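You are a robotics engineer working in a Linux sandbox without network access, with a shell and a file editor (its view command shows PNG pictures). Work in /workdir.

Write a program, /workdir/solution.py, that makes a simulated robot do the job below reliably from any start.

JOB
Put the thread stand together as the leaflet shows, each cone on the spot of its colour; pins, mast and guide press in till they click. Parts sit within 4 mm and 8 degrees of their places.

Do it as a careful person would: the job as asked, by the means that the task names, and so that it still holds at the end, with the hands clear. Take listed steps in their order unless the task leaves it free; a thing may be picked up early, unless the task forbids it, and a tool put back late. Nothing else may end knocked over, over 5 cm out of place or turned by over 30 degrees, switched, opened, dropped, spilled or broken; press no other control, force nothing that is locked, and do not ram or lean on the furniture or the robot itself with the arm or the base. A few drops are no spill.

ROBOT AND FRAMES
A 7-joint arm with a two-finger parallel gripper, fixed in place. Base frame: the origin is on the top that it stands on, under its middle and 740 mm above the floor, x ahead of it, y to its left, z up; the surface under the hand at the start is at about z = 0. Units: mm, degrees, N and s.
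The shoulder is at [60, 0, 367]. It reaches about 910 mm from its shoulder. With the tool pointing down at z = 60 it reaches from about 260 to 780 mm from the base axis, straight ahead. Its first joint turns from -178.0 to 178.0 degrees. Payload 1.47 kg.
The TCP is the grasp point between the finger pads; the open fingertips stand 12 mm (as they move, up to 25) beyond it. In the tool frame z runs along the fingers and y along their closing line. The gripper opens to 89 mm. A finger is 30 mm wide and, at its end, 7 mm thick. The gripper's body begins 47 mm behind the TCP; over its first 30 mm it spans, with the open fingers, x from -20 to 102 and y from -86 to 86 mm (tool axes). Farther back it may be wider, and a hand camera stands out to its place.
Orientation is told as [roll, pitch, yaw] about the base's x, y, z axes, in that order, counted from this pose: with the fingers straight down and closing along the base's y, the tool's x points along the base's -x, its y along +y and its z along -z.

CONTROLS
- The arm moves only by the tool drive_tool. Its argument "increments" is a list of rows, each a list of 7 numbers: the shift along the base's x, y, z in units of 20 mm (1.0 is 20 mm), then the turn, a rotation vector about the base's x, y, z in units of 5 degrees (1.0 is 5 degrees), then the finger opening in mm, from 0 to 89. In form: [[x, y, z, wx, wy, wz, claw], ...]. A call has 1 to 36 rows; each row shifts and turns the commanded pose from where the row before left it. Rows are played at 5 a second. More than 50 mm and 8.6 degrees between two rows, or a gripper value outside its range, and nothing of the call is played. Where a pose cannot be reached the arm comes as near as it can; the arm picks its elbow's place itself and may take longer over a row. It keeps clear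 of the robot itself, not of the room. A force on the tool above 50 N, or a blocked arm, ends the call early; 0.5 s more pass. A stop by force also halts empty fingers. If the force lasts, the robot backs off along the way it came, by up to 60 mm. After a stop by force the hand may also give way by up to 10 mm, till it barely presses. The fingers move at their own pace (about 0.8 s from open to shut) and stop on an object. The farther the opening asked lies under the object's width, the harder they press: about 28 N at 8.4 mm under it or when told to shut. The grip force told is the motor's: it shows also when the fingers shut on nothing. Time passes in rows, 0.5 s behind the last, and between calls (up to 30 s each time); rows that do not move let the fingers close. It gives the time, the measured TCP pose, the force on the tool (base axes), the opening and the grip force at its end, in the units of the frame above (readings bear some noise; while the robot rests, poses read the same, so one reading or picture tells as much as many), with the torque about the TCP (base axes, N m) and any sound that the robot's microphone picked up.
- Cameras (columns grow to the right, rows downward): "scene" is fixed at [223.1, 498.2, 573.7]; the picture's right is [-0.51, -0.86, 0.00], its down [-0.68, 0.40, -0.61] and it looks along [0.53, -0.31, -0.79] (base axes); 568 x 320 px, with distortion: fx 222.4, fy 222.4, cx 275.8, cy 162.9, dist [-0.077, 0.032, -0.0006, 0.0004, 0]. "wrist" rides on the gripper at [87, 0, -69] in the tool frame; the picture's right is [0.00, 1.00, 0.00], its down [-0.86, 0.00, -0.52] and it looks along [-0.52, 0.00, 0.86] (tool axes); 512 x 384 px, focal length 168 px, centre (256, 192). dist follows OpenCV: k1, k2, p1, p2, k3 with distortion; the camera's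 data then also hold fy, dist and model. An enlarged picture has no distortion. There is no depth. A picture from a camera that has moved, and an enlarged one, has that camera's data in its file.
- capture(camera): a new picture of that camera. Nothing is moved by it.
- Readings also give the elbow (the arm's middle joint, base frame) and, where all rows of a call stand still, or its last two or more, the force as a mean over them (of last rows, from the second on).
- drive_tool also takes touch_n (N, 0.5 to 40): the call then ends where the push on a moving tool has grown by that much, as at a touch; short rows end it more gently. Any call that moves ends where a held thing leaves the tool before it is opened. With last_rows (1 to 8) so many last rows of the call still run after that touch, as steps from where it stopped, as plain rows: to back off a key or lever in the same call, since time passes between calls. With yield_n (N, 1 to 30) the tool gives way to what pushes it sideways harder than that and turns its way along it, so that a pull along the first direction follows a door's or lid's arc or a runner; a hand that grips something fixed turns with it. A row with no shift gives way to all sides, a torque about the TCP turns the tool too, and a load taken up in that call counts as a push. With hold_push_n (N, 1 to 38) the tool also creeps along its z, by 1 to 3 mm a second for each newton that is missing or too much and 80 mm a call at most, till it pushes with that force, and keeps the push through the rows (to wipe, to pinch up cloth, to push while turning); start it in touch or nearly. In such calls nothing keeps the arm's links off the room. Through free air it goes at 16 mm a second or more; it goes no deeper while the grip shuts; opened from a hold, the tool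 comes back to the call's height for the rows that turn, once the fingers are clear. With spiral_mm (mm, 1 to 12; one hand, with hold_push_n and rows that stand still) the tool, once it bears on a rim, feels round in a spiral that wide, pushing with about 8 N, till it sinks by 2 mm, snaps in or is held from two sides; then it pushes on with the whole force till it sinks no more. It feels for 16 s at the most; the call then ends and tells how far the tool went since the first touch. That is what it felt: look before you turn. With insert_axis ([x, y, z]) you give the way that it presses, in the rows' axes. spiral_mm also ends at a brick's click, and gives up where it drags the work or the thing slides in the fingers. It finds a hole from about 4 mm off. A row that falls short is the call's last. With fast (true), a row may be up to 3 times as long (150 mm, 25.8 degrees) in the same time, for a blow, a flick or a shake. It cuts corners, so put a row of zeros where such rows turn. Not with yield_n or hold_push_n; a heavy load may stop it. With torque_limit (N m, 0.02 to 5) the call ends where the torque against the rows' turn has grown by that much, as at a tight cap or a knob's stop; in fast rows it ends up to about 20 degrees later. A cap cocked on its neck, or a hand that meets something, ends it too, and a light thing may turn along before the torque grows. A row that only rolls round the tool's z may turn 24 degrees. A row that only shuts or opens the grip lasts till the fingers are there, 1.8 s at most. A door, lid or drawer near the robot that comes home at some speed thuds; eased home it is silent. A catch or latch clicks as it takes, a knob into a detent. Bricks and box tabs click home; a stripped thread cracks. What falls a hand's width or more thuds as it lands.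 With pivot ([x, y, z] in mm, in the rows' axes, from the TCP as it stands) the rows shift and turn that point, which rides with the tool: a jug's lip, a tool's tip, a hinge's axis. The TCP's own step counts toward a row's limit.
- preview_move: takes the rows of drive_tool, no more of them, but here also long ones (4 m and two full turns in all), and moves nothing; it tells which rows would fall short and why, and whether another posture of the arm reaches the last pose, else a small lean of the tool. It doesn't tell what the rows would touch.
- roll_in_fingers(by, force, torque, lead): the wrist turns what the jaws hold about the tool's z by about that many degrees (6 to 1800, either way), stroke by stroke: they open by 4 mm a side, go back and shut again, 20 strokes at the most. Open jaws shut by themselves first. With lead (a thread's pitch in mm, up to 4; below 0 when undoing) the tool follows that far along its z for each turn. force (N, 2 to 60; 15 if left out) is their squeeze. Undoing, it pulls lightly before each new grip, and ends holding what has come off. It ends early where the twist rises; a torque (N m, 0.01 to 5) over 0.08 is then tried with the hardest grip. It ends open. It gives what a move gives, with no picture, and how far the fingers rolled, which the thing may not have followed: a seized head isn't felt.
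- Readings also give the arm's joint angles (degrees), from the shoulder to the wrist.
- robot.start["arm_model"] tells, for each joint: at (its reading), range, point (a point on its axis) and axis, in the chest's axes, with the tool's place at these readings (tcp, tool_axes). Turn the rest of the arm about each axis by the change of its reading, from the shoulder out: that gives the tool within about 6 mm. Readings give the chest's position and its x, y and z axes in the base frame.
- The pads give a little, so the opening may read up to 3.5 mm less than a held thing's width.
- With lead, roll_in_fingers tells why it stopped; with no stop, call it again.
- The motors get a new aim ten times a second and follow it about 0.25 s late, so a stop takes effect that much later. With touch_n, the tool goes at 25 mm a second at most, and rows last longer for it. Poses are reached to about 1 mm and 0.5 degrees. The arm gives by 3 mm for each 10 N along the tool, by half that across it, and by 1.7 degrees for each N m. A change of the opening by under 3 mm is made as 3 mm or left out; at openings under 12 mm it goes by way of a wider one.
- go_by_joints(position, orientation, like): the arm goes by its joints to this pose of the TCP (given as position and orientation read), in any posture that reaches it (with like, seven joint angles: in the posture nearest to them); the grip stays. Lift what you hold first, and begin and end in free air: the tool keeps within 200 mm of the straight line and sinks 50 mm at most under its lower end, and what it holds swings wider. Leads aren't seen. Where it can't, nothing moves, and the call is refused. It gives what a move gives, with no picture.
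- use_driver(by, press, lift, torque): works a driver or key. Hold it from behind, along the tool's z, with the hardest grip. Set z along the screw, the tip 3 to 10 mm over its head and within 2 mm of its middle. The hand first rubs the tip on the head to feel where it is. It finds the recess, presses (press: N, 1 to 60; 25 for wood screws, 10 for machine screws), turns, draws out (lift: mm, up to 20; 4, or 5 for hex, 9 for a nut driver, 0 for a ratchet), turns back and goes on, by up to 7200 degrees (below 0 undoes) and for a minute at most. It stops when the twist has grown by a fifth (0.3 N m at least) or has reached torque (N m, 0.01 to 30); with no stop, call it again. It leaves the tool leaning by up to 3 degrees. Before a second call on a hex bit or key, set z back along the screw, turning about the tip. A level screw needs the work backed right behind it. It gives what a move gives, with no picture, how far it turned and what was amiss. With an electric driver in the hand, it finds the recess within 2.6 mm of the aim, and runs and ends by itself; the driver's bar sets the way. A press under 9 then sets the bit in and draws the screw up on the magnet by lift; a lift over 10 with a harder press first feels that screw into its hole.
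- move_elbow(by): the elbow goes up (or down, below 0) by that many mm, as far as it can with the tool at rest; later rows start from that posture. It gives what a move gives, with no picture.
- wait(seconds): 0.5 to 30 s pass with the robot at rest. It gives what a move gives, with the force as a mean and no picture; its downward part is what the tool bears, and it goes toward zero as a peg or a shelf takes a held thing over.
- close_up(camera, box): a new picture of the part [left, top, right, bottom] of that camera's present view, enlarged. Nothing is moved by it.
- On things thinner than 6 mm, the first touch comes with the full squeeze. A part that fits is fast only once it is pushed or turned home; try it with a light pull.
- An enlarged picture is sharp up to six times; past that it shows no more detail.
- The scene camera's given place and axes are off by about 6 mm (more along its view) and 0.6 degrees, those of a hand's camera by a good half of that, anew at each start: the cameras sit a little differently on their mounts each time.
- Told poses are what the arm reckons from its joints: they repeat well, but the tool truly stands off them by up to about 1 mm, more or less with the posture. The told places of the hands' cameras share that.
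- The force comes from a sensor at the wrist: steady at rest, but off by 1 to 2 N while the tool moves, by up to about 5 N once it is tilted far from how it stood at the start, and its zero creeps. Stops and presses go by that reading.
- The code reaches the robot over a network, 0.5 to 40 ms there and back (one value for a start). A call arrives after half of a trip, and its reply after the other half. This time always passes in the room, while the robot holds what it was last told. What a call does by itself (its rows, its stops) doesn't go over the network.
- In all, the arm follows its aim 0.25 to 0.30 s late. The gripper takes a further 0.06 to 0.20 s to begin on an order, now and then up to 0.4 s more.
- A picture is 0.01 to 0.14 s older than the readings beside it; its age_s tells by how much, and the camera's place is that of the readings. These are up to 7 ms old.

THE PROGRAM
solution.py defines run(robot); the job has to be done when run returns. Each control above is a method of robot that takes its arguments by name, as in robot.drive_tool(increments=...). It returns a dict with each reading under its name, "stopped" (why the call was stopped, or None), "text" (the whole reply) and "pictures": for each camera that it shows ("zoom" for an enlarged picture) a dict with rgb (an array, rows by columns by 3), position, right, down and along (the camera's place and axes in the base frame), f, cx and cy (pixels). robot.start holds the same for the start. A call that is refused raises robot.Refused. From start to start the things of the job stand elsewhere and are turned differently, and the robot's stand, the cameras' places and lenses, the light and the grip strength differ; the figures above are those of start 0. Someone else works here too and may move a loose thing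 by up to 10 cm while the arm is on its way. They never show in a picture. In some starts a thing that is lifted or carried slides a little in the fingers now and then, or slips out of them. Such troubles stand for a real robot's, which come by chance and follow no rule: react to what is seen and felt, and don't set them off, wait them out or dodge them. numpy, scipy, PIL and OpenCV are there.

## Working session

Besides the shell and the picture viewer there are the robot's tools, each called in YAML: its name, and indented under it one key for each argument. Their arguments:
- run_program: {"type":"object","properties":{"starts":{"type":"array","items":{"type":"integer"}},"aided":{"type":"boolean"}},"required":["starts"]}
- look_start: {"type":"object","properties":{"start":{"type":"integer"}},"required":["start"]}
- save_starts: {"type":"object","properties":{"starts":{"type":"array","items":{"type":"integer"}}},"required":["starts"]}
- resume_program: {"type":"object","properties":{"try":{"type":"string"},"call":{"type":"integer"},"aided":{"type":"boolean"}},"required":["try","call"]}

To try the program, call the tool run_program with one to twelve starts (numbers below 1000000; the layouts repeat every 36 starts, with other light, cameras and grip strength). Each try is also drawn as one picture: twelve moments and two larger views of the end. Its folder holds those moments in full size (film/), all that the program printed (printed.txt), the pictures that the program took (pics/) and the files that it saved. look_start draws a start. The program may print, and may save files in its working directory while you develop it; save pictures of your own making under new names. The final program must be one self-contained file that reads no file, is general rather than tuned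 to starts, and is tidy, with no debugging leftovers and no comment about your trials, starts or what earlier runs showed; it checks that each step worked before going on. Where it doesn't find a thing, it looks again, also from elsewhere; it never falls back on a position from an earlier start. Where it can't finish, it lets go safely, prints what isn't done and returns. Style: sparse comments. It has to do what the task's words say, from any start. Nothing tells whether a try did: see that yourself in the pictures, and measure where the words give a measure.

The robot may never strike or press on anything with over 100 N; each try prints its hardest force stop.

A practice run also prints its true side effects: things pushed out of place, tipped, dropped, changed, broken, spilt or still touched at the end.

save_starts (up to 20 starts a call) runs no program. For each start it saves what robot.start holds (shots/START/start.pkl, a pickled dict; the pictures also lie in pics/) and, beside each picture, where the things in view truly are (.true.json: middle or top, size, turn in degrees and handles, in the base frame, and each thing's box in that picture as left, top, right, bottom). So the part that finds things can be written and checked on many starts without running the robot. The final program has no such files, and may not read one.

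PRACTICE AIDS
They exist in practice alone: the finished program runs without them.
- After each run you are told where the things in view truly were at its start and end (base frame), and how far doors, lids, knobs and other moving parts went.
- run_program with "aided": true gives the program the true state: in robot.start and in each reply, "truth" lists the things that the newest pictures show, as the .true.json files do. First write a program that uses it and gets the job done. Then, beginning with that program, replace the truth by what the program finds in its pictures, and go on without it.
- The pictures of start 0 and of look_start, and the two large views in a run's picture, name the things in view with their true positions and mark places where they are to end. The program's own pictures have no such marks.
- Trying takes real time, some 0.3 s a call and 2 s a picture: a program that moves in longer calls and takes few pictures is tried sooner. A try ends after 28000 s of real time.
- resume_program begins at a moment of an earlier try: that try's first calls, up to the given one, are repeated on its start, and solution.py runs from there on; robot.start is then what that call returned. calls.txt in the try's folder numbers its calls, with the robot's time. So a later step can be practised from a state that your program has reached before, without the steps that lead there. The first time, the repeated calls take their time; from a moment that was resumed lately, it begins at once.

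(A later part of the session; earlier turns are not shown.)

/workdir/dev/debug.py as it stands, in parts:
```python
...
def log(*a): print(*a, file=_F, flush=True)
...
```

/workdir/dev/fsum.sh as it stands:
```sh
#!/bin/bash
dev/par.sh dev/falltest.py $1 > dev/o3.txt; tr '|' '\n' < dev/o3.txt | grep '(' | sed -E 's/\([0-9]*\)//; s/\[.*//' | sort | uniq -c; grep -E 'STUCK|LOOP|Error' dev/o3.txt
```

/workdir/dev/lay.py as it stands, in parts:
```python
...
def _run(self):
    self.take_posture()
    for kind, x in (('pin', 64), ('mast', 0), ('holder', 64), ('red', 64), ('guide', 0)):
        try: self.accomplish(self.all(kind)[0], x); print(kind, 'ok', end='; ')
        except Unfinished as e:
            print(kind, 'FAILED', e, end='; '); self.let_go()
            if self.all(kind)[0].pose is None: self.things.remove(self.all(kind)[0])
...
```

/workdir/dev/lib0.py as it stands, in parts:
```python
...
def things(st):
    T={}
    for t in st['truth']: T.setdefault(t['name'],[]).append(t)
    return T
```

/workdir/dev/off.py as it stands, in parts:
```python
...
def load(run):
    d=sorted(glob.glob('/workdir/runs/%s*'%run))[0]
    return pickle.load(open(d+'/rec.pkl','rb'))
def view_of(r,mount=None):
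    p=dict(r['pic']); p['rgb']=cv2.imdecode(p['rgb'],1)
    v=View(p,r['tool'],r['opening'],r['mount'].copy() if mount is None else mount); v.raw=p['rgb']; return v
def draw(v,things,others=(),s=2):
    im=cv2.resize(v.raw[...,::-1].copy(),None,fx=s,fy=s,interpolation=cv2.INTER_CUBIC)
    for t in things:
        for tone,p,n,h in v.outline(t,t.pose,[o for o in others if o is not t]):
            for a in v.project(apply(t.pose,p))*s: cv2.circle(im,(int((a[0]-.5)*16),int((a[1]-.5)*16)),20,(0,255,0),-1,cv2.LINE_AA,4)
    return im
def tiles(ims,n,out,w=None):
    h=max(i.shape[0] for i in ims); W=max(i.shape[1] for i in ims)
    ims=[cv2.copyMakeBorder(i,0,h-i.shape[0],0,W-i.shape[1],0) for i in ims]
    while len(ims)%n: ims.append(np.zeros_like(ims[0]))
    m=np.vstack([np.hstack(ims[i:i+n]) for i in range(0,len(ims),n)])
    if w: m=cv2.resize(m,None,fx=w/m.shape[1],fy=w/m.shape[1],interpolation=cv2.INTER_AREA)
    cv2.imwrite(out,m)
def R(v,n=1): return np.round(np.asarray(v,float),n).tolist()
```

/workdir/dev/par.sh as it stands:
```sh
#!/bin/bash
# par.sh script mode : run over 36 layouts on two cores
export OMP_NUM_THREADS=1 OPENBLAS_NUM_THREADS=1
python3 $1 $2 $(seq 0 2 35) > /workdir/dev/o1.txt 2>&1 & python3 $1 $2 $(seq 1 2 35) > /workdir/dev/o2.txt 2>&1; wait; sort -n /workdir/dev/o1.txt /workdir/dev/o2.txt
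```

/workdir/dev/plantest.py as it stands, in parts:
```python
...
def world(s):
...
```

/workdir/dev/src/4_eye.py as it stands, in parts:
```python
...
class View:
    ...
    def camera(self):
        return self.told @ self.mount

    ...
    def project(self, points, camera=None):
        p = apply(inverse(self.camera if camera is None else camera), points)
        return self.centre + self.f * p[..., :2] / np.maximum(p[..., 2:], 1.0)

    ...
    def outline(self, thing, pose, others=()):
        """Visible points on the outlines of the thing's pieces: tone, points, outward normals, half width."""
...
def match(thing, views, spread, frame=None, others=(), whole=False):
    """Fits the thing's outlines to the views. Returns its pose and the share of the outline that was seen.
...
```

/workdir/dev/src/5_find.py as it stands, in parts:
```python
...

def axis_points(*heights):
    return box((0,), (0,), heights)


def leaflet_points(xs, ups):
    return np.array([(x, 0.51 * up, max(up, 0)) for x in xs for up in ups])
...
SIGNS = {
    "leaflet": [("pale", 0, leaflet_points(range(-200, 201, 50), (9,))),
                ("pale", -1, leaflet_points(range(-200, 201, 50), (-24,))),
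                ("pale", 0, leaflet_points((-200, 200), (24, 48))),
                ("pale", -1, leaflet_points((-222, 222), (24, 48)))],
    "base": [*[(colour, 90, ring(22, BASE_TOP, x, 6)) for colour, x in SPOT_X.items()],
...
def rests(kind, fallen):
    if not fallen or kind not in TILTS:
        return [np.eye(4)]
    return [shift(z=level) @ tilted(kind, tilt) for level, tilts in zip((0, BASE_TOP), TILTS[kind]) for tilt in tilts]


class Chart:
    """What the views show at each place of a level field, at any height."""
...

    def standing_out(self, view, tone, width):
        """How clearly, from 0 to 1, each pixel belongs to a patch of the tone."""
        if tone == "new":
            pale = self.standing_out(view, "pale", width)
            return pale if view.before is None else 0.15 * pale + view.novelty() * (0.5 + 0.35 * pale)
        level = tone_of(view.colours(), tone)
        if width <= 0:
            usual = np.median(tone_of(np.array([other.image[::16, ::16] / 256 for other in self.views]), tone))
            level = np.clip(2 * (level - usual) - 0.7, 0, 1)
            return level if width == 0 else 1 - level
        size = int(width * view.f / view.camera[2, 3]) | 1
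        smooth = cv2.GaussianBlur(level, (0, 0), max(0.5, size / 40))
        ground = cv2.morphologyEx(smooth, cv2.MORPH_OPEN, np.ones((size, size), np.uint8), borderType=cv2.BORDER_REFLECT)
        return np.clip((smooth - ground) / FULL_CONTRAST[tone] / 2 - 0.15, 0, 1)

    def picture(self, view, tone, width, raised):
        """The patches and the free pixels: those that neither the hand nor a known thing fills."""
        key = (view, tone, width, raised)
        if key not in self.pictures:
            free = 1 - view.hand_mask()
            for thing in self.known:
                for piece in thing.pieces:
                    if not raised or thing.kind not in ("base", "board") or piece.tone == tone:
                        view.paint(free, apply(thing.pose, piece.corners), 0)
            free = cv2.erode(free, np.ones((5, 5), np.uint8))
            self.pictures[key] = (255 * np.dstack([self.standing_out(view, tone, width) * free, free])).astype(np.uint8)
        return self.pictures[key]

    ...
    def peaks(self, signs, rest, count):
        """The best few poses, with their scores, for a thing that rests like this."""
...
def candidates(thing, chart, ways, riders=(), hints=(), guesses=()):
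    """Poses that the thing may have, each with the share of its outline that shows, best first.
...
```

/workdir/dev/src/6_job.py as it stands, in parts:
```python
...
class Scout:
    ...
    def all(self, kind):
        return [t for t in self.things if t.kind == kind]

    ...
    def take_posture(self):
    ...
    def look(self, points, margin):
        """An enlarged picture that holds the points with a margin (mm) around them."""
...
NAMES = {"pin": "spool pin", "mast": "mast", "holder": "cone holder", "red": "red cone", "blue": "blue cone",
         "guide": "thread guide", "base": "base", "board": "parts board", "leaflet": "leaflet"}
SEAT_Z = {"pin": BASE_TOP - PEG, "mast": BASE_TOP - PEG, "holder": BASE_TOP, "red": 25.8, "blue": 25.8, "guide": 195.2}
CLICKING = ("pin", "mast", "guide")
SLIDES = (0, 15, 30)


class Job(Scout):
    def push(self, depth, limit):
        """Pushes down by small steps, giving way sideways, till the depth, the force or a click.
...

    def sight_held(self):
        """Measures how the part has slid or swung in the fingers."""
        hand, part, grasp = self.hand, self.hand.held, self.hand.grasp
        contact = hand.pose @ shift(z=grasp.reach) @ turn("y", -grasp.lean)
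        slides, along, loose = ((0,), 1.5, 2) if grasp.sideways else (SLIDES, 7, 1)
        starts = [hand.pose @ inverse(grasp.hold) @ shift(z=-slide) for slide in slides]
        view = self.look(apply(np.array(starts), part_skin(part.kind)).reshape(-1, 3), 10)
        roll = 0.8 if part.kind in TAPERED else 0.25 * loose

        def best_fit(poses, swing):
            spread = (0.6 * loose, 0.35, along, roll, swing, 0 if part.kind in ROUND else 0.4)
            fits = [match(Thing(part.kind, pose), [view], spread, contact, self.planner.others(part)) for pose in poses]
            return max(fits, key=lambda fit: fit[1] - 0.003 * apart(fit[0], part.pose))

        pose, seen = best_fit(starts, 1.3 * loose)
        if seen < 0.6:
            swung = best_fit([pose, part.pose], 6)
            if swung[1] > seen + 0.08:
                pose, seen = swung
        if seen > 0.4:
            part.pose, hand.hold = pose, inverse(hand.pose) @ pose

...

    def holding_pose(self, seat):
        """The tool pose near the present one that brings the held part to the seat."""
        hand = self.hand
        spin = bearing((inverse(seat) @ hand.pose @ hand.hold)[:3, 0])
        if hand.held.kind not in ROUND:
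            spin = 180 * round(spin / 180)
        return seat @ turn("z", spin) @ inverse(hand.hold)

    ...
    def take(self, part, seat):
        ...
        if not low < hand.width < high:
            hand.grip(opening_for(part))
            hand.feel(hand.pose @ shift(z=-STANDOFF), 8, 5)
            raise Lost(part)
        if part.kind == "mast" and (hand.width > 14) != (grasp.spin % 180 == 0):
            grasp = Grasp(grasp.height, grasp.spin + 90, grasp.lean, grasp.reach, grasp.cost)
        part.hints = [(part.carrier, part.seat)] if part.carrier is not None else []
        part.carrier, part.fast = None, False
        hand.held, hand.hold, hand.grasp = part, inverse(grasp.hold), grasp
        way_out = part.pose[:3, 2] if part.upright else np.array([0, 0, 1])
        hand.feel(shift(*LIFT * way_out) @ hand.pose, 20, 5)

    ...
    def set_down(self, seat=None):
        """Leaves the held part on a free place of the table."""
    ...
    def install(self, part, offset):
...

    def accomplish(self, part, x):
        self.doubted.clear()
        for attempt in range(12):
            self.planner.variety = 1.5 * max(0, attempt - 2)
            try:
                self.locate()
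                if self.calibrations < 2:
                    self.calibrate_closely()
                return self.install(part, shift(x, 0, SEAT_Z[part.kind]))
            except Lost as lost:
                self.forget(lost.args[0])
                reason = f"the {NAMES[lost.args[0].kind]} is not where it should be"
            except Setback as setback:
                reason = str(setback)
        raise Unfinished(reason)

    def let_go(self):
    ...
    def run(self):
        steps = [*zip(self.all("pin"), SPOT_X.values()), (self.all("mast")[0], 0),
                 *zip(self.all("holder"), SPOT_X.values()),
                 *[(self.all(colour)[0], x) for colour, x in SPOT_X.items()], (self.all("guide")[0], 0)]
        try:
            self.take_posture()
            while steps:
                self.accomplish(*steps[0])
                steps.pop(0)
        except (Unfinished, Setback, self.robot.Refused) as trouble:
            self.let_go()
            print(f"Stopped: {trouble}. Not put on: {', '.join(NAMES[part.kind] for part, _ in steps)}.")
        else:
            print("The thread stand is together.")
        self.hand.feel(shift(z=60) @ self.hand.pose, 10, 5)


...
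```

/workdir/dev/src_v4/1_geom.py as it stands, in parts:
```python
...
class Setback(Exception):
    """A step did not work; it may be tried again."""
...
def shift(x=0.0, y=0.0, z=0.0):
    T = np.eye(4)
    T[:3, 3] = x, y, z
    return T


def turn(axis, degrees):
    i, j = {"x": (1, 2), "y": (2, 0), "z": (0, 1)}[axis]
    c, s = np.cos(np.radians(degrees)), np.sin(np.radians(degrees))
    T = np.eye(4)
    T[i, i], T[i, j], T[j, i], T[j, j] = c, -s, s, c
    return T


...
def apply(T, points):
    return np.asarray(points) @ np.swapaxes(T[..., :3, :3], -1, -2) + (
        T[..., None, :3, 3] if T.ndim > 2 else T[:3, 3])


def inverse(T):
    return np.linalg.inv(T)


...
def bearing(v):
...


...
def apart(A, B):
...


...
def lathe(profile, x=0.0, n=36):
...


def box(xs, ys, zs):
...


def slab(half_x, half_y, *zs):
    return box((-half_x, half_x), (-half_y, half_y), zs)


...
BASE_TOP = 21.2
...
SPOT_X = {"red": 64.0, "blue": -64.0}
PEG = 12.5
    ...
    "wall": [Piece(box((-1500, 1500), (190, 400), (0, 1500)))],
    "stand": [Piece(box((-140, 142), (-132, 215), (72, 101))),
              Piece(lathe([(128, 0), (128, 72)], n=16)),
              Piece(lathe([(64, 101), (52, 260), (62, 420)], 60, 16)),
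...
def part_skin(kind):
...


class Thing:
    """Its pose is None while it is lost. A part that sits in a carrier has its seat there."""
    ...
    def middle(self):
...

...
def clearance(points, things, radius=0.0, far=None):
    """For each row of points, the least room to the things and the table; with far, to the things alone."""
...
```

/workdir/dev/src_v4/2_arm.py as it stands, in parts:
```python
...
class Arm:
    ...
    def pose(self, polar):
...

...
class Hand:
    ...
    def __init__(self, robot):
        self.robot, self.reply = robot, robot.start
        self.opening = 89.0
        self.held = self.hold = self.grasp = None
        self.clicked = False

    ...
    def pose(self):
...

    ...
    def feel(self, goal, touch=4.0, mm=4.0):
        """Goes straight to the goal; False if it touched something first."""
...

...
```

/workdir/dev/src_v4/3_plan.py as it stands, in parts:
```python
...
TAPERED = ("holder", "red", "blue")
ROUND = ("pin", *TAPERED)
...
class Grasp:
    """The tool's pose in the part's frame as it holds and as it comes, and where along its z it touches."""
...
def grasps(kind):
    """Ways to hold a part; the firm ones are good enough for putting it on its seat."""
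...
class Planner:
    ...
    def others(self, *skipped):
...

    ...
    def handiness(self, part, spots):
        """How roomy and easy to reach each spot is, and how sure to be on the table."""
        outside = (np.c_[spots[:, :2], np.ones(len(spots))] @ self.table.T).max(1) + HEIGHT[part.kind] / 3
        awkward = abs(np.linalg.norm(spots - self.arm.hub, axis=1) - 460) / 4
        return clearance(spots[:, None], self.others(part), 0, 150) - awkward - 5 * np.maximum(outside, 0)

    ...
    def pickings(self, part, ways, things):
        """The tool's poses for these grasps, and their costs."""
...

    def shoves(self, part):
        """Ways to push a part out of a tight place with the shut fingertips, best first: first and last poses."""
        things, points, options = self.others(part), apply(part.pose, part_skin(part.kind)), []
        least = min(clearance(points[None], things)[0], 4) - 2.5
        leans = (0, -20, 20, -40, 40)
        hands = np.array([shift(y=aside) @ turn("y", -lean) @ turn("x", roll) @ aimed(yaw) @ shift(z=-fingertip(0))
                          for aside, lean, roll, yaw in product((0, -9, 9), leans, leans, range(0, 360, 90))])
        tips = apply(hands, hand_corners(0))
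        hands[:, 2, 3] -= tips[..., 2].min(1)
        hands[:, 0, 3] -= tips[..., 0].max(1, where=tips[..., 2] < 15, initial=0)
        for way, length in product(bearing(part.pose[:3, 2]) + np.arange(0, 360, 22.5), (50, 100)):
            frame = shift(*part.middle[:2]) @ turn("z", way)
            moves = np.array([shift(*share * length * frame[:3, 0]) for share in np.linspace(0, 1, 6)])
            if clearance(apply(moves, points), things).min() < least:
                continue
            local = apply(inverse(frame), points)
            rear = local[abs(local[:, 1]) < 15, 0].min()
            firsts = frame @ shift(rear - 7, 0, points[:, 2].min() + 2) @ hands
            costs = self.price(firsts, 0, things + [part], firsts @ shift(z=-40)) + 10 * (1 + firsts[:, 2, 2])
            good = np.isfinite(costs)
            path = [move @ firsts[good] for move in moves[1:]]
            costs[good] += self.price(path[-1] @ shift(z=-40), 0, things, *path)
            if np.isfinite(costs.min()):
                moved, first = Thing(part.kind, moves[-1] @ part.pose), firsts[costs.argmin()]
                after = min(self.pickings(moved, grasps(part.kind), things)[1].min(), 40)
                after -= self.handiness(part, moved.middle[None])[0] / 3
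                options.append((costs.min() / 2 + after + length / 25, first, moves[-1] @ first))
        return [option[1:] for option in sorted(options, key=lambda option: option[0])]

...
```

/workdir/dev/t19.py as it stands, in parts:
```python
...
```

View /workdir/dev/a.png

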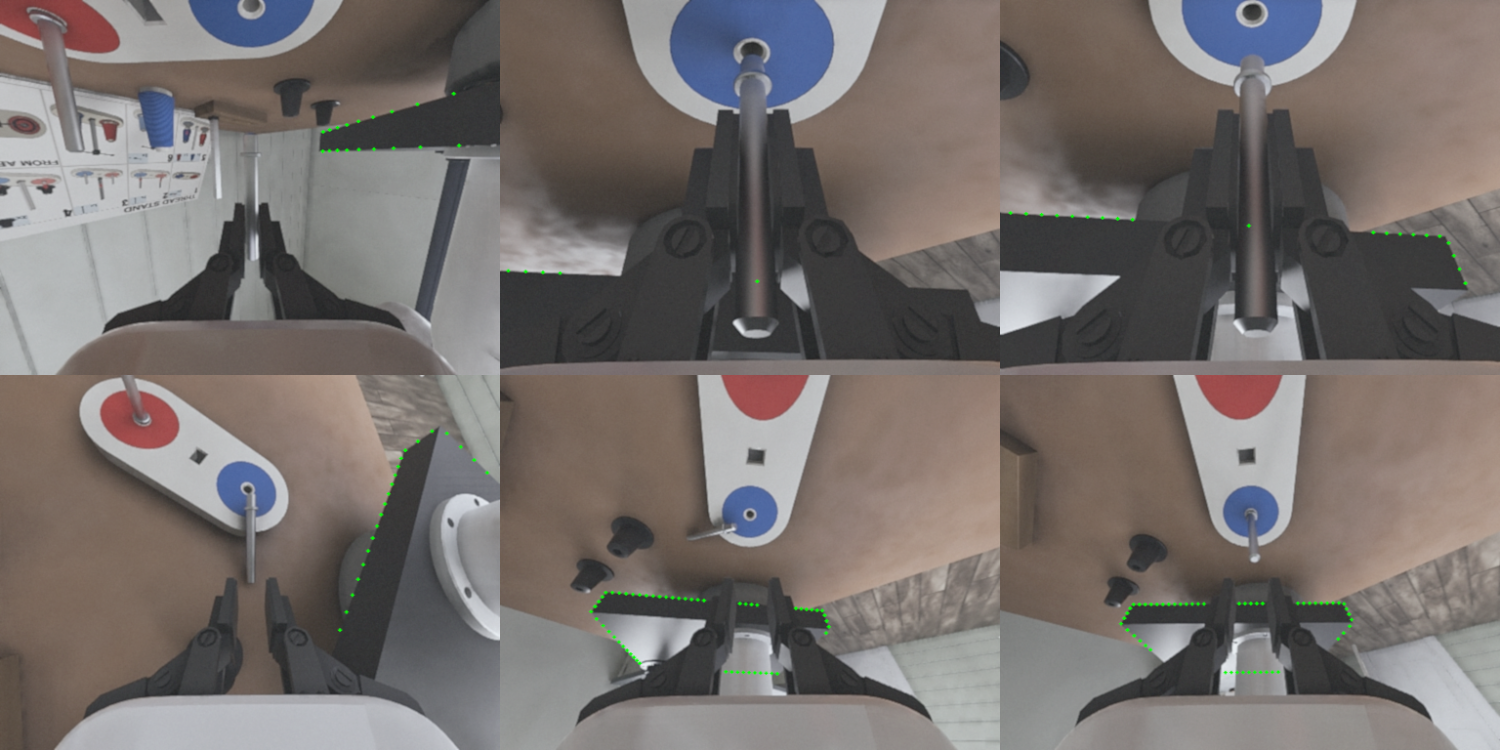

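```bash
cd /workdir && export OMP_NUM_THREADS=1 OPENBLAS_NUM_THREADS=1; python3 - <<'EOF'
def sub(f, a, b):
    s=open(f).read(); assert s.count(a)==1, (f,a,s.count(a)); open(f,'w').write(s.replace(a,b))
G='dev/src/1_geom.py'; P='dev/src/3_plan.py'; F='dev/src/5_find.py'
sub(G,"box((-140, 142), (-132, 215), (72, 101))","box((-138, 139), (-132, 216), (67, 102))")
sub(G,"lathe([(128, 0), (128, 72)], n=16)","lathe([(128, 0), (128, 67)], n=16)")
sub(P,"""        return clearance(spots[:, None], self.others(part), 0, 150) - awkward""","""        return clearance(spots[:, None] + axis_points(0, 65), self.others(part), 0, 150) - awkward""")
sub(P,"""        leans = (0, -20, 20, -40, 40)
""","""        leans = (0, -20, 20, -40, 40, -55, 55)
""")
sub(P,"""                          for aside, lean, roll, yaw in product((0, -9, 9), leans, leans, range(0, 360, 90))])""",
"""                          for aside, lean, roll, yaw in product((0, -9, 9), leans, leans, range(0, 360, 90))
                          if np.hypot(lean, roll) < 60])""")
sub(F,'''def axis_points(*heights):
    return box((0,), (0,), heights)


''','')
sub(G,'''def slab(half_x''','''def axis_points(*heights):
    return box((0,), (0,), heights)


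def slab(half_x''')
sub(F,"def standing_out(self, view, tone, width):","def standing_out(self, view, tone, width, free):")
sub(F,'self.standing_out(view, "pale", width)','self.standing_out(view, "pale", width, free)')
sub(F,"""        size = int(width * view.f / view.camera[2, 3]) | 1
""","""        if tone == "dark" and free.any():
            level[free == 0] = np.median(level[free > 0][::7])
        size = int(width * view.f / view.camera[2, 3]) | 1
""")
sub(F,"""            self.pictures[key] = (255 * np.dstack([self.standing_out(view, tone, width) * free, free])).astype(np.uint8)
""","""            patches = self.standing_out(view, tone, width, free) * free
            self.pictures[key] = (255 * np.dstack([patches, free])).astype(np.uint8)
""")
EOF
cat > dev/t22.py <<'EOF'
exec(open('/workdir/dev/off.py').read())
rec=load('022_start103')
for last in (121,153,189):
    ids=[i for i in range(110,last+1) if rec[i]['tool'][2,3]>330 and abs(rec[i]['pic']['f']-rec[110]['pic']['f'])<1]
    views=[view_of(rec[i]) for i in ids]; known=[Thing(k,p) for k,p in rec[112]['things'] if p is not None]
    ch=Chart(views,known); T=Thing('holder')
    print(len(views),[(R(s,2),R(Thing('holder',p).middle,0)) for s,p in ch.peaks(SIGNS['holder'],np.eye(4),3)])
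    print('  ',[(R(s,2),R(Thing('holder',p).middle,0),R(p[2,2],1)) for s,p in candidates(T,ch,rests('holder',True))[:4]])
EOF
python3 dev/t22.py; (python3 dev/t19.py 0 > dev/o1.txt 2>&1 &  python3 dev/t19.py 1 > dev/o2.txt 2>&1; wait); sort -n dev/o1.txt dev/o2.txt | cut -c1-100 | head -32
```

```text
12 [(0.64, [135.0, 139.0, 22.0]), (0.45, [-201.0, 61.0, 22.0]), (0.43, [132.0, 100.0, 22.0])]
   [(0.88, [117.0, 142.0, 22.0], 1.0), (0.31, [127.0, 158.0, 20.0], -0.4), (0.28, [-198.0, 83.0, 20.0], -0.4), (0.27, [-186.0, 75.0, 20.0], -0.4)]
36 [(0.8, [126.0, 139.0, 22.0]), (0.56, [129.0, 100.0, 22.0]), (0.5, [606.0, -527.0, 22.0])]
   [(0.82, [117.0, 142.0, 22.0], 1.0), (0.35, [116.0, 139.0, 20.0], -0.4), (0.27, [126.0, 146.0, 37.0], 0.9), (0.23, [276.0, 26.0, 44.0], 1.0)]
68 [(0.81, [126.0, 142.0, 22.0]), (0.57, [129.0, 103.0, 22.0]), (0.56, [-159.0, -140.0, 22.0])]
   [(0.84, [117.0, 142.0, 22.0], 1.0), (0.38, [115.0, 142.0, 20.0], -0.4), (0.26, [275.0, 18.0, 42.0], -0.4), (0.22, [278.0, 18.0, 44.0], 1.0)]
 -30 25 [110.0, 124.0] None STUCK[110.0, 124.0] 2s
 -28 25 [99.0, 171.0] None shove ok 6s
 -23 13 [117.0, 143.0] None shove STUCK[70.0, 162.0] 4s
 -23 31 [117.0, 142.0] None shove stage ok 7s
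 -23 7 [104.0, 177.0] None shove ok 7s
 -22 8 [118.0, 115.0] None shove ok 4s
 -17 7 [95.0, 183.0] None shove ok 6s
 -15 4 [125.0, 153.0] None shove shove ok 62s
 -13 7 [121.0, 187.0] None shove ok 9s
 -10 13 [129.0, 113.0] None shove shove shove shove shove LOOP 11s
  -9 13 [130.0, 90.0] None shove shove STUCK[84.0, 159.0] 6s
  -7 25 [133.0, 181.0] None shove ok 14s
  -3 23 [137.0, 121.0] None shove ok 7s
  -3 25 [136.0, 172.0] None shove ok 14s
  -2 13 [86.0, 198.0] None shove ok 7s
  -1 31 [139.0, 129.0] None shove ok 8s
   0 13 [139.0, 152.0] None shove STUCK[89.0, 152.0] 5s
   0 7 [140.0, 160.0] None shove ok 19s
   1 35 [141.0, 167.0] None shove ok 22s
   1 7 [141.0, 186.0] None shove ok 46s
   2 13 [79.0, 203.0] None shove ok 8s
   2 4 [142.0, 84.0] (-50, 27) stage ok 4s
   4 25 [145.0, 179.0] None shove ok 57s
   4 31 [144.0, 153.0] (-50, 27) stage ok 5s
   7 2 [148.0, 73.0] (-40, np.float64(31.284601754984628)) ok 1s
   7 28 [147.0, 189.0] (-40, np.float64(31.284601754984628)) ok 1s
   8 31 [142.0, 209.0] (-30, np.float64(29.0)) ok 1s
   9 2 [150.0, 163.0] (-40, np.float64(31.284601754984628)) ok 1s
  10 31 [75.0, 210.0] None shove ok 9s
  12 32 [152.0, 79.0] (-40, np.float64(31.284601754984628)) ok 1s
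  15 35 [155.0, 200.0] (-20, np.float64(26.4723222932107)) ok 2s
  16 13 [156.0, 52.0] (-30, np.float64(29.0)) ok 1s
```

```bash
cd /workdir && export OMP_NUM_THREADS=1 OPENBLAS_NUM_THREADS=1; cat > dev/t23.py <<'EOF'
exec(open('/workdir/dev/falltest.py').read().split("mode=sys.argv")[0])
job,seq=world(13)
for part,x in seq[:3]: part.pose=job.base.pose@shift(x,0,SEAT_Z[part.kind]); part.carrier=job.base
print([(t.kind,R(t.pose[:2,3],0),round(bearing(t.pose[:3,0]))) for t in job.things if t.kind in('base','board','holder','red','blue','guide')])
part=min([p for p,_ in seq[3:5]],key=lambda p:abs(np.hypot(*(p.middle[:2]-(139,152)))-75))
for xy in ((139,152),(130,90),(117,143)):
    part.pose=shift(*xy)
    print(xy,[R((b-a)[:2,3],0) for a,b in job.planner.shoves(part)])
EOF
python3 dev/t23.py
```

```text
[('base', [297.0, -15.0], 50), ('holder', [180.0, 108.0], 9), ('holder', [136.0, 219.0], 168), ('red', [578.0, -5.0], 173), ('blue', [385.0, 183.0], 7), ('guide', [456.0, -157.0], 132), ('board', [259.0, 306.0], -51)]
(139, 152) [[-50.0, 0.0], [-46.0, 19.0], [-35.0, 35.0], [-35.0, -35.0]]
(130, 90) []
(117, 143) []
```

```bash
cd /workdir && export OMP_NUM_THREADS=1 OPENBLAS_NUM_THREADS=1; python3 - <<'EOF'
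def sub(f, a, b):
    s=open(f).read(); assert s.count(a)==1, (f,a,s.count(a)); open(f,'w').write(s.replace(a,b))
J='dev/src/6_job.py'; P='dev/src/3_plan.py'
sub(P,"""                after = min(self.pickings(moved, grasps(part.kind), things)[1].min(), 40)
                after -= self.handiness(part, moved.middle[None])[0] / 3
                options.append((costs.min() / 2 + after + length / 25, first, moves[-1] @ first))
""","""                picking = self.pickings(moved, grasps(part.kind), things)[1].min()
                gain = np.diff(self.handiness(part, np.array([part.middle, moved.middle])))[0]
                if gain > 0 or np.isfinite(picking):
                    options.append((costs.min() / 2 + min(picking, 40) - gain / 3 + length / 25, first, moves[-1] @ first))
""")
sub(P,"""    def shoves(self, part):""","""    def cramped(self, part):
        return np.isinf(self.pickings(part, grasps(part.kind), self.others(part))[1]).all()

    def shoves(self, part):""")
sub(J,"""    def accomplish(self, part, x):
""","""    def accomplish(self, step):
        \"\"\"Puts on the step's first part; a cramped one waits for its fellow, which may be in its way.\"\"\"
""")
sub(J,"""                return self.install(part, shift(x, 0, SEAT_Z[part.kind]))
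""","""                part = step[0][0]
                if part.kind in TAPERED and self.hand.held is None and self.planner.cramped(part):
                    step.reverse()
                part, x = step[0]
                return self.install(part, shift(x, 0, SEAT_Z[part.kind]))
""")
sub(J,"""        steps = [*zip(self.all("pin"), SPOT_X.values()), (self.all("mast")[0], 0),
                 *zip(self.all("holder"), SPOT_X.values()),
                 *[(self.all(colour)[0], x) for colour, x in SPOT_X.items()], (self.all("guide")[0], 0)]
        try:
            self.take_posture()
            while steps:
                self.accomplish(*steps[0])
                steps.pop(0)
        except (Unfinished, Setback, self.robot.Refused) as trouble:
            self.let_go()
            print(f"Stopped: {trouble}. Not put on: {', '.join(NAMES[part.kind] for part, _ in steps)}.")
""","""        spots, middle = SPOT_X.values(), (0,)
        steps = [list(zip(parts, places)) for parts, places in (
            (self.all("pin"), spots), (self.all("mast"), middle), (self.all("holder"), spots),
            ([self.all(colour)[0] for colour in SPOT_X], spots), (self.all("guide"), middle))]
        try:
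            self.take_posture()
            for step in steps:
                while step:
                    self.accomplish(step)
                    step.pop(0)
        except (Unfinished, Setback, self.robot.Refused) as trouble:
            self.let_go()
            undone = ", ".join(NAMES[part.kind] for step in steps for part, _ in step)
            print(f"Stopped: {trouble}. Not put on: {undone}.")
""")
s=open('dev/lay.py').read(); open('dev/lay.py','w').write(s.replace("self.accomplish(self.all(kind)[0], x)","self.accomplish([(self.all(kind)[0], x)])"))
EOF
awk '/> forget pin call 308/{p=1} p' runs/022_start102/log.txt | grep -E '^(>|<|!| fit)' | grep -v " n[2-9] " | cut -c1-130 | head -60
```

```text
> forget pin call 308
> survey 340 380 90 call 308
!  survey Setback the arm did not get through
> survey 340 380 90 call 310
> identify pin call 334
> examine pin call 334
 fit v96 n1 pin seen 0.17 at [562.8, -371.7, 67.4] tilt 18 moved [5.5, 4.5, -0.1] [2.6, -2.2, -0.9]
 fit v96 n1 pin seen 0.12 at [560.3, -372.9, 63.0] tilt 159 moved [1.6, 2.8, -4.2] [-1.9, 0.6, 0.7]
 fit v96 n1 pin seen 0.18 at [553.2, -375.9, 57.5] tilt 45 moved [-2.5, 4.3, 0.3] [2.5, 2.4, -3.5]
 fit v96 n1 pin seen 0.20 at [554.5, -375.5, 58.0] tilt 136 moved [2.9, -1.0, 1.5] [2.7, 0.7, -2.4]
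 fit v96 n1 pin seen 0.28 at [465.5, -332.8, 55.5] tilt 48 moved [0.8, -0.4, 0.2] [0.8, 3.1, -0.1]
 fit v96 n1 pin seen 0.28 at [465.9, -333.5, 57.5] tilt 131 moved [4.4, -4.5, -1.9] [2.7, 3.0, -2.1]
> examine pin call 349
 fit v99 n1 pin seen 0.11 at [437.7, -288.6, 57.1] tilt 44 moved [-1.4, -4.4, -0.8] [-3.2, 0.5, 2.9]
 fit v99 n1 pin seen 0.16 at [437.3, -285.2, 57.2] tilt 135 moved [1.0, 4.8, -0.1] [-2.1, 1.4, 2.5]
 fit v99 n1 pin seen 0.12 at [544.6, -385.1, 67.1] tilt 16 moved [5.3, -4.9, -1.0] [-4.0, -4.6, 1.4]
 fit v99 n1 pin seen 0.12 at [543.8, -383.2, 65.7] tilt 160 moved [0.4, 3.2, -1.3] [-3.0, -0.4, 1.1]
 fit v99 n1 pin seen 0.12 at [538.0, -384.8, 44.8] tilt 22 moved [-0.4, -0.4, -0.5] [-2.7, 1.8, 1.0]
 fit v99 n1 pin seen 0.15 at [536.0, -385.9, 46.0] tilt 163 moved [-3.4, 1.5, 1.0] [-0.8, -3.1, 0.3]
 fit v103 n1 pin seen 0.18 at [529.2, -371.5, 66.6] tilt 21 moved [1.9, 0.0, -0.2] [-0.5, -0.7, 0.2]
 fit v103 n1 pin seen 0.15 at [529.8, -374.5, 66.5] tilt 159 moved [3.2, -1.3, -0.9] [-1.6, 1.5, -0.7]
 fit v101 n1 pin seen 0.08 at [512.8, -386.9, 30.4] tilt 92 moved [0.4, -3.5, 2.8] [0.0, 0.3, 0.4]
 fit v101 n1 pin seen 0.14 at [512.7, -386.8, 30.3] tilt 88 moved [0.3, -2.8, 2.3] [0.0, 0.3, 0.4]
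> install pin call 379
> take pin call 379
> plan pin call 380
< plan 60 180 90 20.8 True
 fit v105 n1 pin seen 0.68 at [563.7, -311.7, 19.6] tilt 109 moved [-0.3, -0.1, 0.0] [-0.0, -0.0, 0.0]
> put call 402
> feel_held call 402
> push 45 4 call 403
< push 35.599999999999994
 fit v108 n1 base seen 1.00 at [447.1, -332.8, 21.2] tilt 0 moved [-0.7, -0.2, 0.0] [0.0, 0.0, -0.2]
 fit v109 n1 pin seen 0.54 at [509.3, -352.2, 93.1] tilt 4 moved [2.8, 3.1, -0.8] [2.9, -2.6, -0.0]
 fit v109 n1 pin seen 0.63 at [509.6, -351.9, 93.3] tilt 5 moved [0.8, 1.0, 0.2] [0.8, -0.7, -0.0]
 fit v109 n1 pin seen 0.65 at [509.4, -352.1, 93.6] tilt 5 moved [3.4, 4.1, -0.2] [3.9, -3.4, -0.0]
 fit v110 n1 base seen 0.93 at [446.8, -331.9, 21.2] tilt 0 moved [-0.3, 0.8, 0.0] [0.0, 0.0, 0.2]
 fit v111 n1 pin seen 0.65 at [506.3, -354.2, 75.6] tilt 5 moved [-0.3, -0.3, -1.5] [0.4, -0.3, -0.0]
> lower pin 8.7 call 457
> push 11.121763634219622 9 call 457
< push 5.6000000000000085
< lower False
 fit v112 n1 pin seen 0.60 at [507.7, -352.2, 73.2] tilt 1 moved [0.3, 0.4, -1.4] [0.9, -0.8, 0.0]
 fit v112 n1 pin seen 0.48 at [508.7, -350.9, 74.2] tilt 5 moved [3.2, 3.8, 1.2] [3.0, -2.6, 0.0]
 fit v112 n1 pin seen 0.50 at [509.1, -350.7, 74.4] tilt 5 moved [4.4, 5.1, 1.6] [4.0, -3.6, 0.0]
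> lower pin 8.7 call 477
> push 10.97913706276562 9 call 477
< push 5.400000000000006
< lower False
 fit v113 n1 pin seen 0.75 at [509.2, -350.4, 73.1] tilt 5 moved [4.6, 5.2, 0.2] [4.4, -3.7, 0.0]
> lower pin 8.7 call 496
> push 10.522723995698978 9 call 496
< push 4.1000000000000085
< lower False
 fit v114 n1 pin seen 0.75 at [505.1, -354.8, 71.5] tilt 6 moved [-0.8, -0.9, -1.9] [0.1, 0.0, -0.0]
> lower pin 8.7 call 512
> push 10.722175341767215 9 call 512
< push 5.5
> push 15.796911297958328 25 call 525
< push 1.0999999999999943
```

```bash
cd /workdir && timeout 570 dev/fsum.sh fall:pin,mast 2>&1 | cut -c1-160 | tail -20
```

```text
     20  ma ok 
      1  ma shove ok 
      1  ma shove stage ok 
     14  ma stage ok 
      1  pi STUCK
     43  pi ok 
      2  pi shove STUCK
      1  pi shove ok 
      3  pi shove shove ok 
      2  pi shove stage ok 
     19  pi stage ok 
      1  pi stage stage stage stage stage LOOP 
2 | pi(10) ok | pi(9) stage stage stage stage stage LOOP | ma(1) stage ok | 19s
3 | pi(32) shove STUCK[142.0, 200.0] | pi(9) shove shove ok | ma(3) ok | 16s
6 | pi(13) ok | pi(7) shove STUCK[165.0, 165.0] | ma(3) stage ok | 8s
27 | pi(20) stage ok | pi(3) STUCK[450.0, -23.0] | ma(4) stage ok | 13s
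```

```bash
cd /workdir && export OMP_NUM_THREADS=1; awk '/> lower pin 8.7 call 512/{p=1} /> take mast/{p=0} p' runs/022_start102/log.txt | grep -E '^(>|<|!| fit)' | cut -c1-120 | head -32; cat > dev/t24.py <<'EOF'
exec(open('/workdir/dev/off.py').read())
ims=[]
for a in sys.argv[1:]:
    run,ids=a.split(':'); rec=load(run)
    for i in map(int,ids.split(',')):
        v=view_of(rec[i]); c=max(rec[i]['calls'],key=lambda c:c['seen'])
        im=draw(v,[Thing(c['kind'],c['pose'])],[Thing(*o) for o in c['others']],2)
        for t,col in ((Thing(c['kind'],rec[i]['calls'][0]['start']),(0,0,255)),):
            for tone,p,n,h in v.outline(t,t.pose):
                for q in v.project(apply(t.pose,p))[::2]*2: cv2.circle(im,(int(q[0]),int(q[1])),1,col,-1)
        ims.append(im)
tiles(ims,min(2,len(ims)),'/workdir/dev/a.png',1600)
EOF
python3 dev/t24.py 022_start102:105,109,112,114
```

```text
> lower pin 8.7 call 512
> push 10.722175341767215 9 call 512
< push 5.5
> push 15.796911297958328 25 call 525
< push 1.0999999999999943
 fit v115 n1 pin seen 0.60 at [504.9, -352.6, 67.0] tilt 0 moved [-0.5, -0.5, -1.3] [-0.0, -0.0, 0.0]
< lower False
 fit v116 n1 pin seen 0.57 at [508.9, -350.4, 74.0] tilt 4 moved [3.5, 3.9, 0.0] [3.3, -3.0, -0.0]
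 fit v116 n1 pin seen 0.60 at [509.2, -350.0, 74.2] tilt 5 moved [1.0, 1.2, 0.3] [0.9, -0.9, -0.0]
 fit v116 n1 pin seen 0.59 at [508.9, -350.4, 74.0] tilt 5 moved [3.9, 4.4, 1.4] [3.5, -3.1, -0.0]
> lower pin 8.7 call 553
> push 11.50740827604768 9 call 553
< push 11.699999999999989
> push 10.422022965610854 25 call 568
< push 6.200000000000003
< lower True
< put True
> release call 586
> inspect pin call 588
 fit v117 n1 base seen 0.94 at [447.1, -332.4, 21.2] tilt 0 moved [0.4, -0.4, 0.0] [0.0, 0.0, -0.0]
 fit v118 n1 pin seen 0.82 at [508.7, -351.2, 56.3] tilt 2 moved [0.2, -0.4, 0.1] [-1.9, 0.7, 0.0]
> install mast call 592
```

View /workdir/dev/a.png

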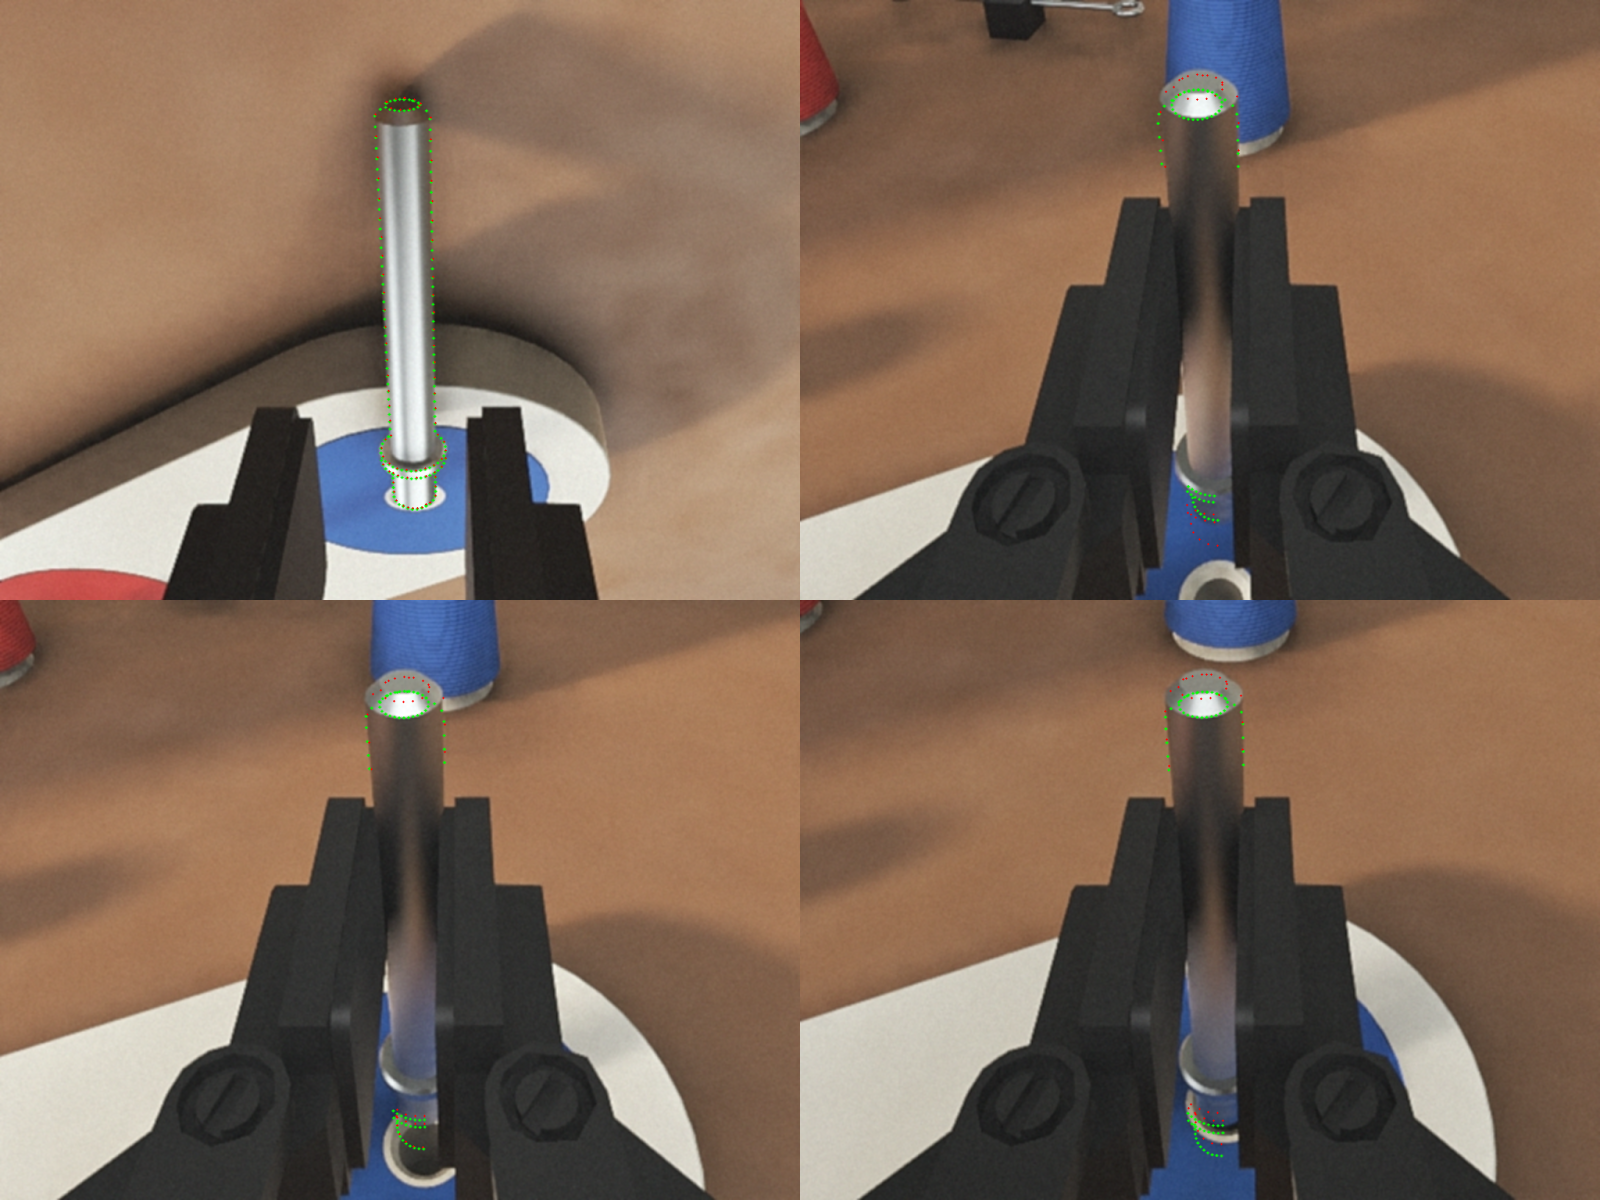

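```bash
cd /workdir && python3 - <<'EOF'
def sub(f, a, b):
    s=open(f).read(); assert s.count(a)==1, (f,a,s.count(a)); open(f,'w').write(s.replace(a,b))
J='dev/src/6_job.py'; A='dev/src/2_arm.py'
s=open(J).read(); i=s.index("    def sight_held(self):"); j=s.index("    def holding_pose(self, seat):")
s=s[:i]+'''    def sight_held(self, swings=(0,)):
        """Measures how the part has slid or swung in the fingers."""
        hand, part, grasp = self.hand, self.hand.held, self.hand.grasp
        contact = hand.pose @ shift(z=grasp.reach) @ turn("y", -grasp.lean)
        slides, along = ((0,), 1) if grasp.sideways else (SLIDES, 7)
        starts = [contact @ turn("y", swing) @ inverse(contact) @ hand.pose @ hand.usual_hold @ shift(z=-slide)
                  for swing, slide in product(swings, slides)]
        view = self.look(apply(np.array(starts), part_skin(part.kind)).reshape(-1, 3), 10)
        roll = 0.8 if part.kind in TAPERED else 0.5 if grasp.sideways else 0.25

        def best_fit(poses, swing):
            spread = (0.6, 0.35, along, roll, swing, 0 if part.kind in ROUND else 0.4)
            fits = [match(Thing(part.kind, pose), [view], spread, contact, self.planner.others(part)) for pose in poses]
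            return max(fits, key=lambda fit: fit[1] - 0.003 * apart(fit[0], part.pose))

        pose, seen = best_fit(starts, 1.3)
        if seen < 0.6 and not grasp.sideways:
            swung = best_fit([pose, part.pose], 6)
            if swung[1] > seen + 0.08:
                pose, seen = swung
        if seen > 0.4:
            part.pose, hand.hold = pose, inverse(hand.pose) @ pose

    def feel_held(self, seat):
        """Finds the lower end of a rod that is held from the side, by standing it on the base beside its hole."""
        hand, part = self.hand, self.hand.held
        goal = self.holding_pose(seat)
        beside = shift(*-22 * goal[:2, 2] / np.hypot(*goal[:2, 2]), PEG + 35) @ goal
        hand.clicked = False
        if hand.feel(beside) and self.push(45, 4) < 45:
            part.pose = shift(z=BASE_TOP - part.pose[2, 3]) @ part.pose
            hand.hold = hand.usual_hold = inverse(hand.pose) @ part.pose
            self.sight_held(SWINGS)
            hand.usual_hold = hand.hold
        hand.feel(shift(z=25) @ hand.pose, 20, 5)
        hand.feel(shift(z=PEG + 25) @ self.holding_pose(seat))

'''+s[j:]
open(J,'w').write(s)
sub(J,"SLIDES = (0, 15, 30)\n","SLIDES = (0, 15, 30)\nSWINGS = (0, -3, 3, -6, 6, -9, 9, -13, 13)\n")
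sub(J,"""        hand.held, hand.hold, hand.grasp = part, inverse(grasp.hold), grasp
""","""        hand.held, hand.grasp = part, grasp
        hand.hold = hand.usual_hold = inverse(grasp.hold)
""")
sub(A,"self.held = self.hold = self.grasp = None","self.held = self.hold = self.usual_hold = self.grasp = None")
EOF
cat > dev/lay2.py <<'EOF'


# ======== practice only: rods are laid gently on their side, then taken with a deliberate error in the grasp's angle
_install, _plan, _done, _force = Job.install, Job.plan, set(), []
_rng = np.random.default_rng()
def _p(self, part, seat):
    if _force == ['lay']: return _plan(self, part, shift(3000, 0, 0))
    g = _plan(self, part, seat)
    if g is not None and g.sideways and not part.upright:
        e = _rng.choice([-7, -4, 4, 7]); log('> swing error', e)
        h = Grasp(g.height, g.spin, g.lean + e, g.reach, g.cost); g = Grasp(g.height, g.spin, g.lean, g.reach, g.cost); g.come = h.come
    return g
def _i(self, part, offset):
    if part not in _done:
        _force[:] = ['lay']
        try:
            if self.hand.held is None: self.take(part, None)
            _done.add(part); self.set_down()
        finally: _force.clear()
        raise Setback('laid')
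    return _install(self, part, offset)
Job.install, Job.plan = _i, _p
def _run(self):
    self.take_posture()
    for part, x in zip(self.all('pin') + self.all('mast'), (64, -64, 0)):
        try: self.accomplish([(part, x)]); print(part.kind, 'ok', end='; ')
        except Unfinished as e:
            print(part.kind, 'FAILED', e, end='; '); self.let_go()
            if part.pose is None: self.things.remove(part)
Job.run = _run
EOF
dev/build.sh lay2
```

```text
1856 solution.py
```

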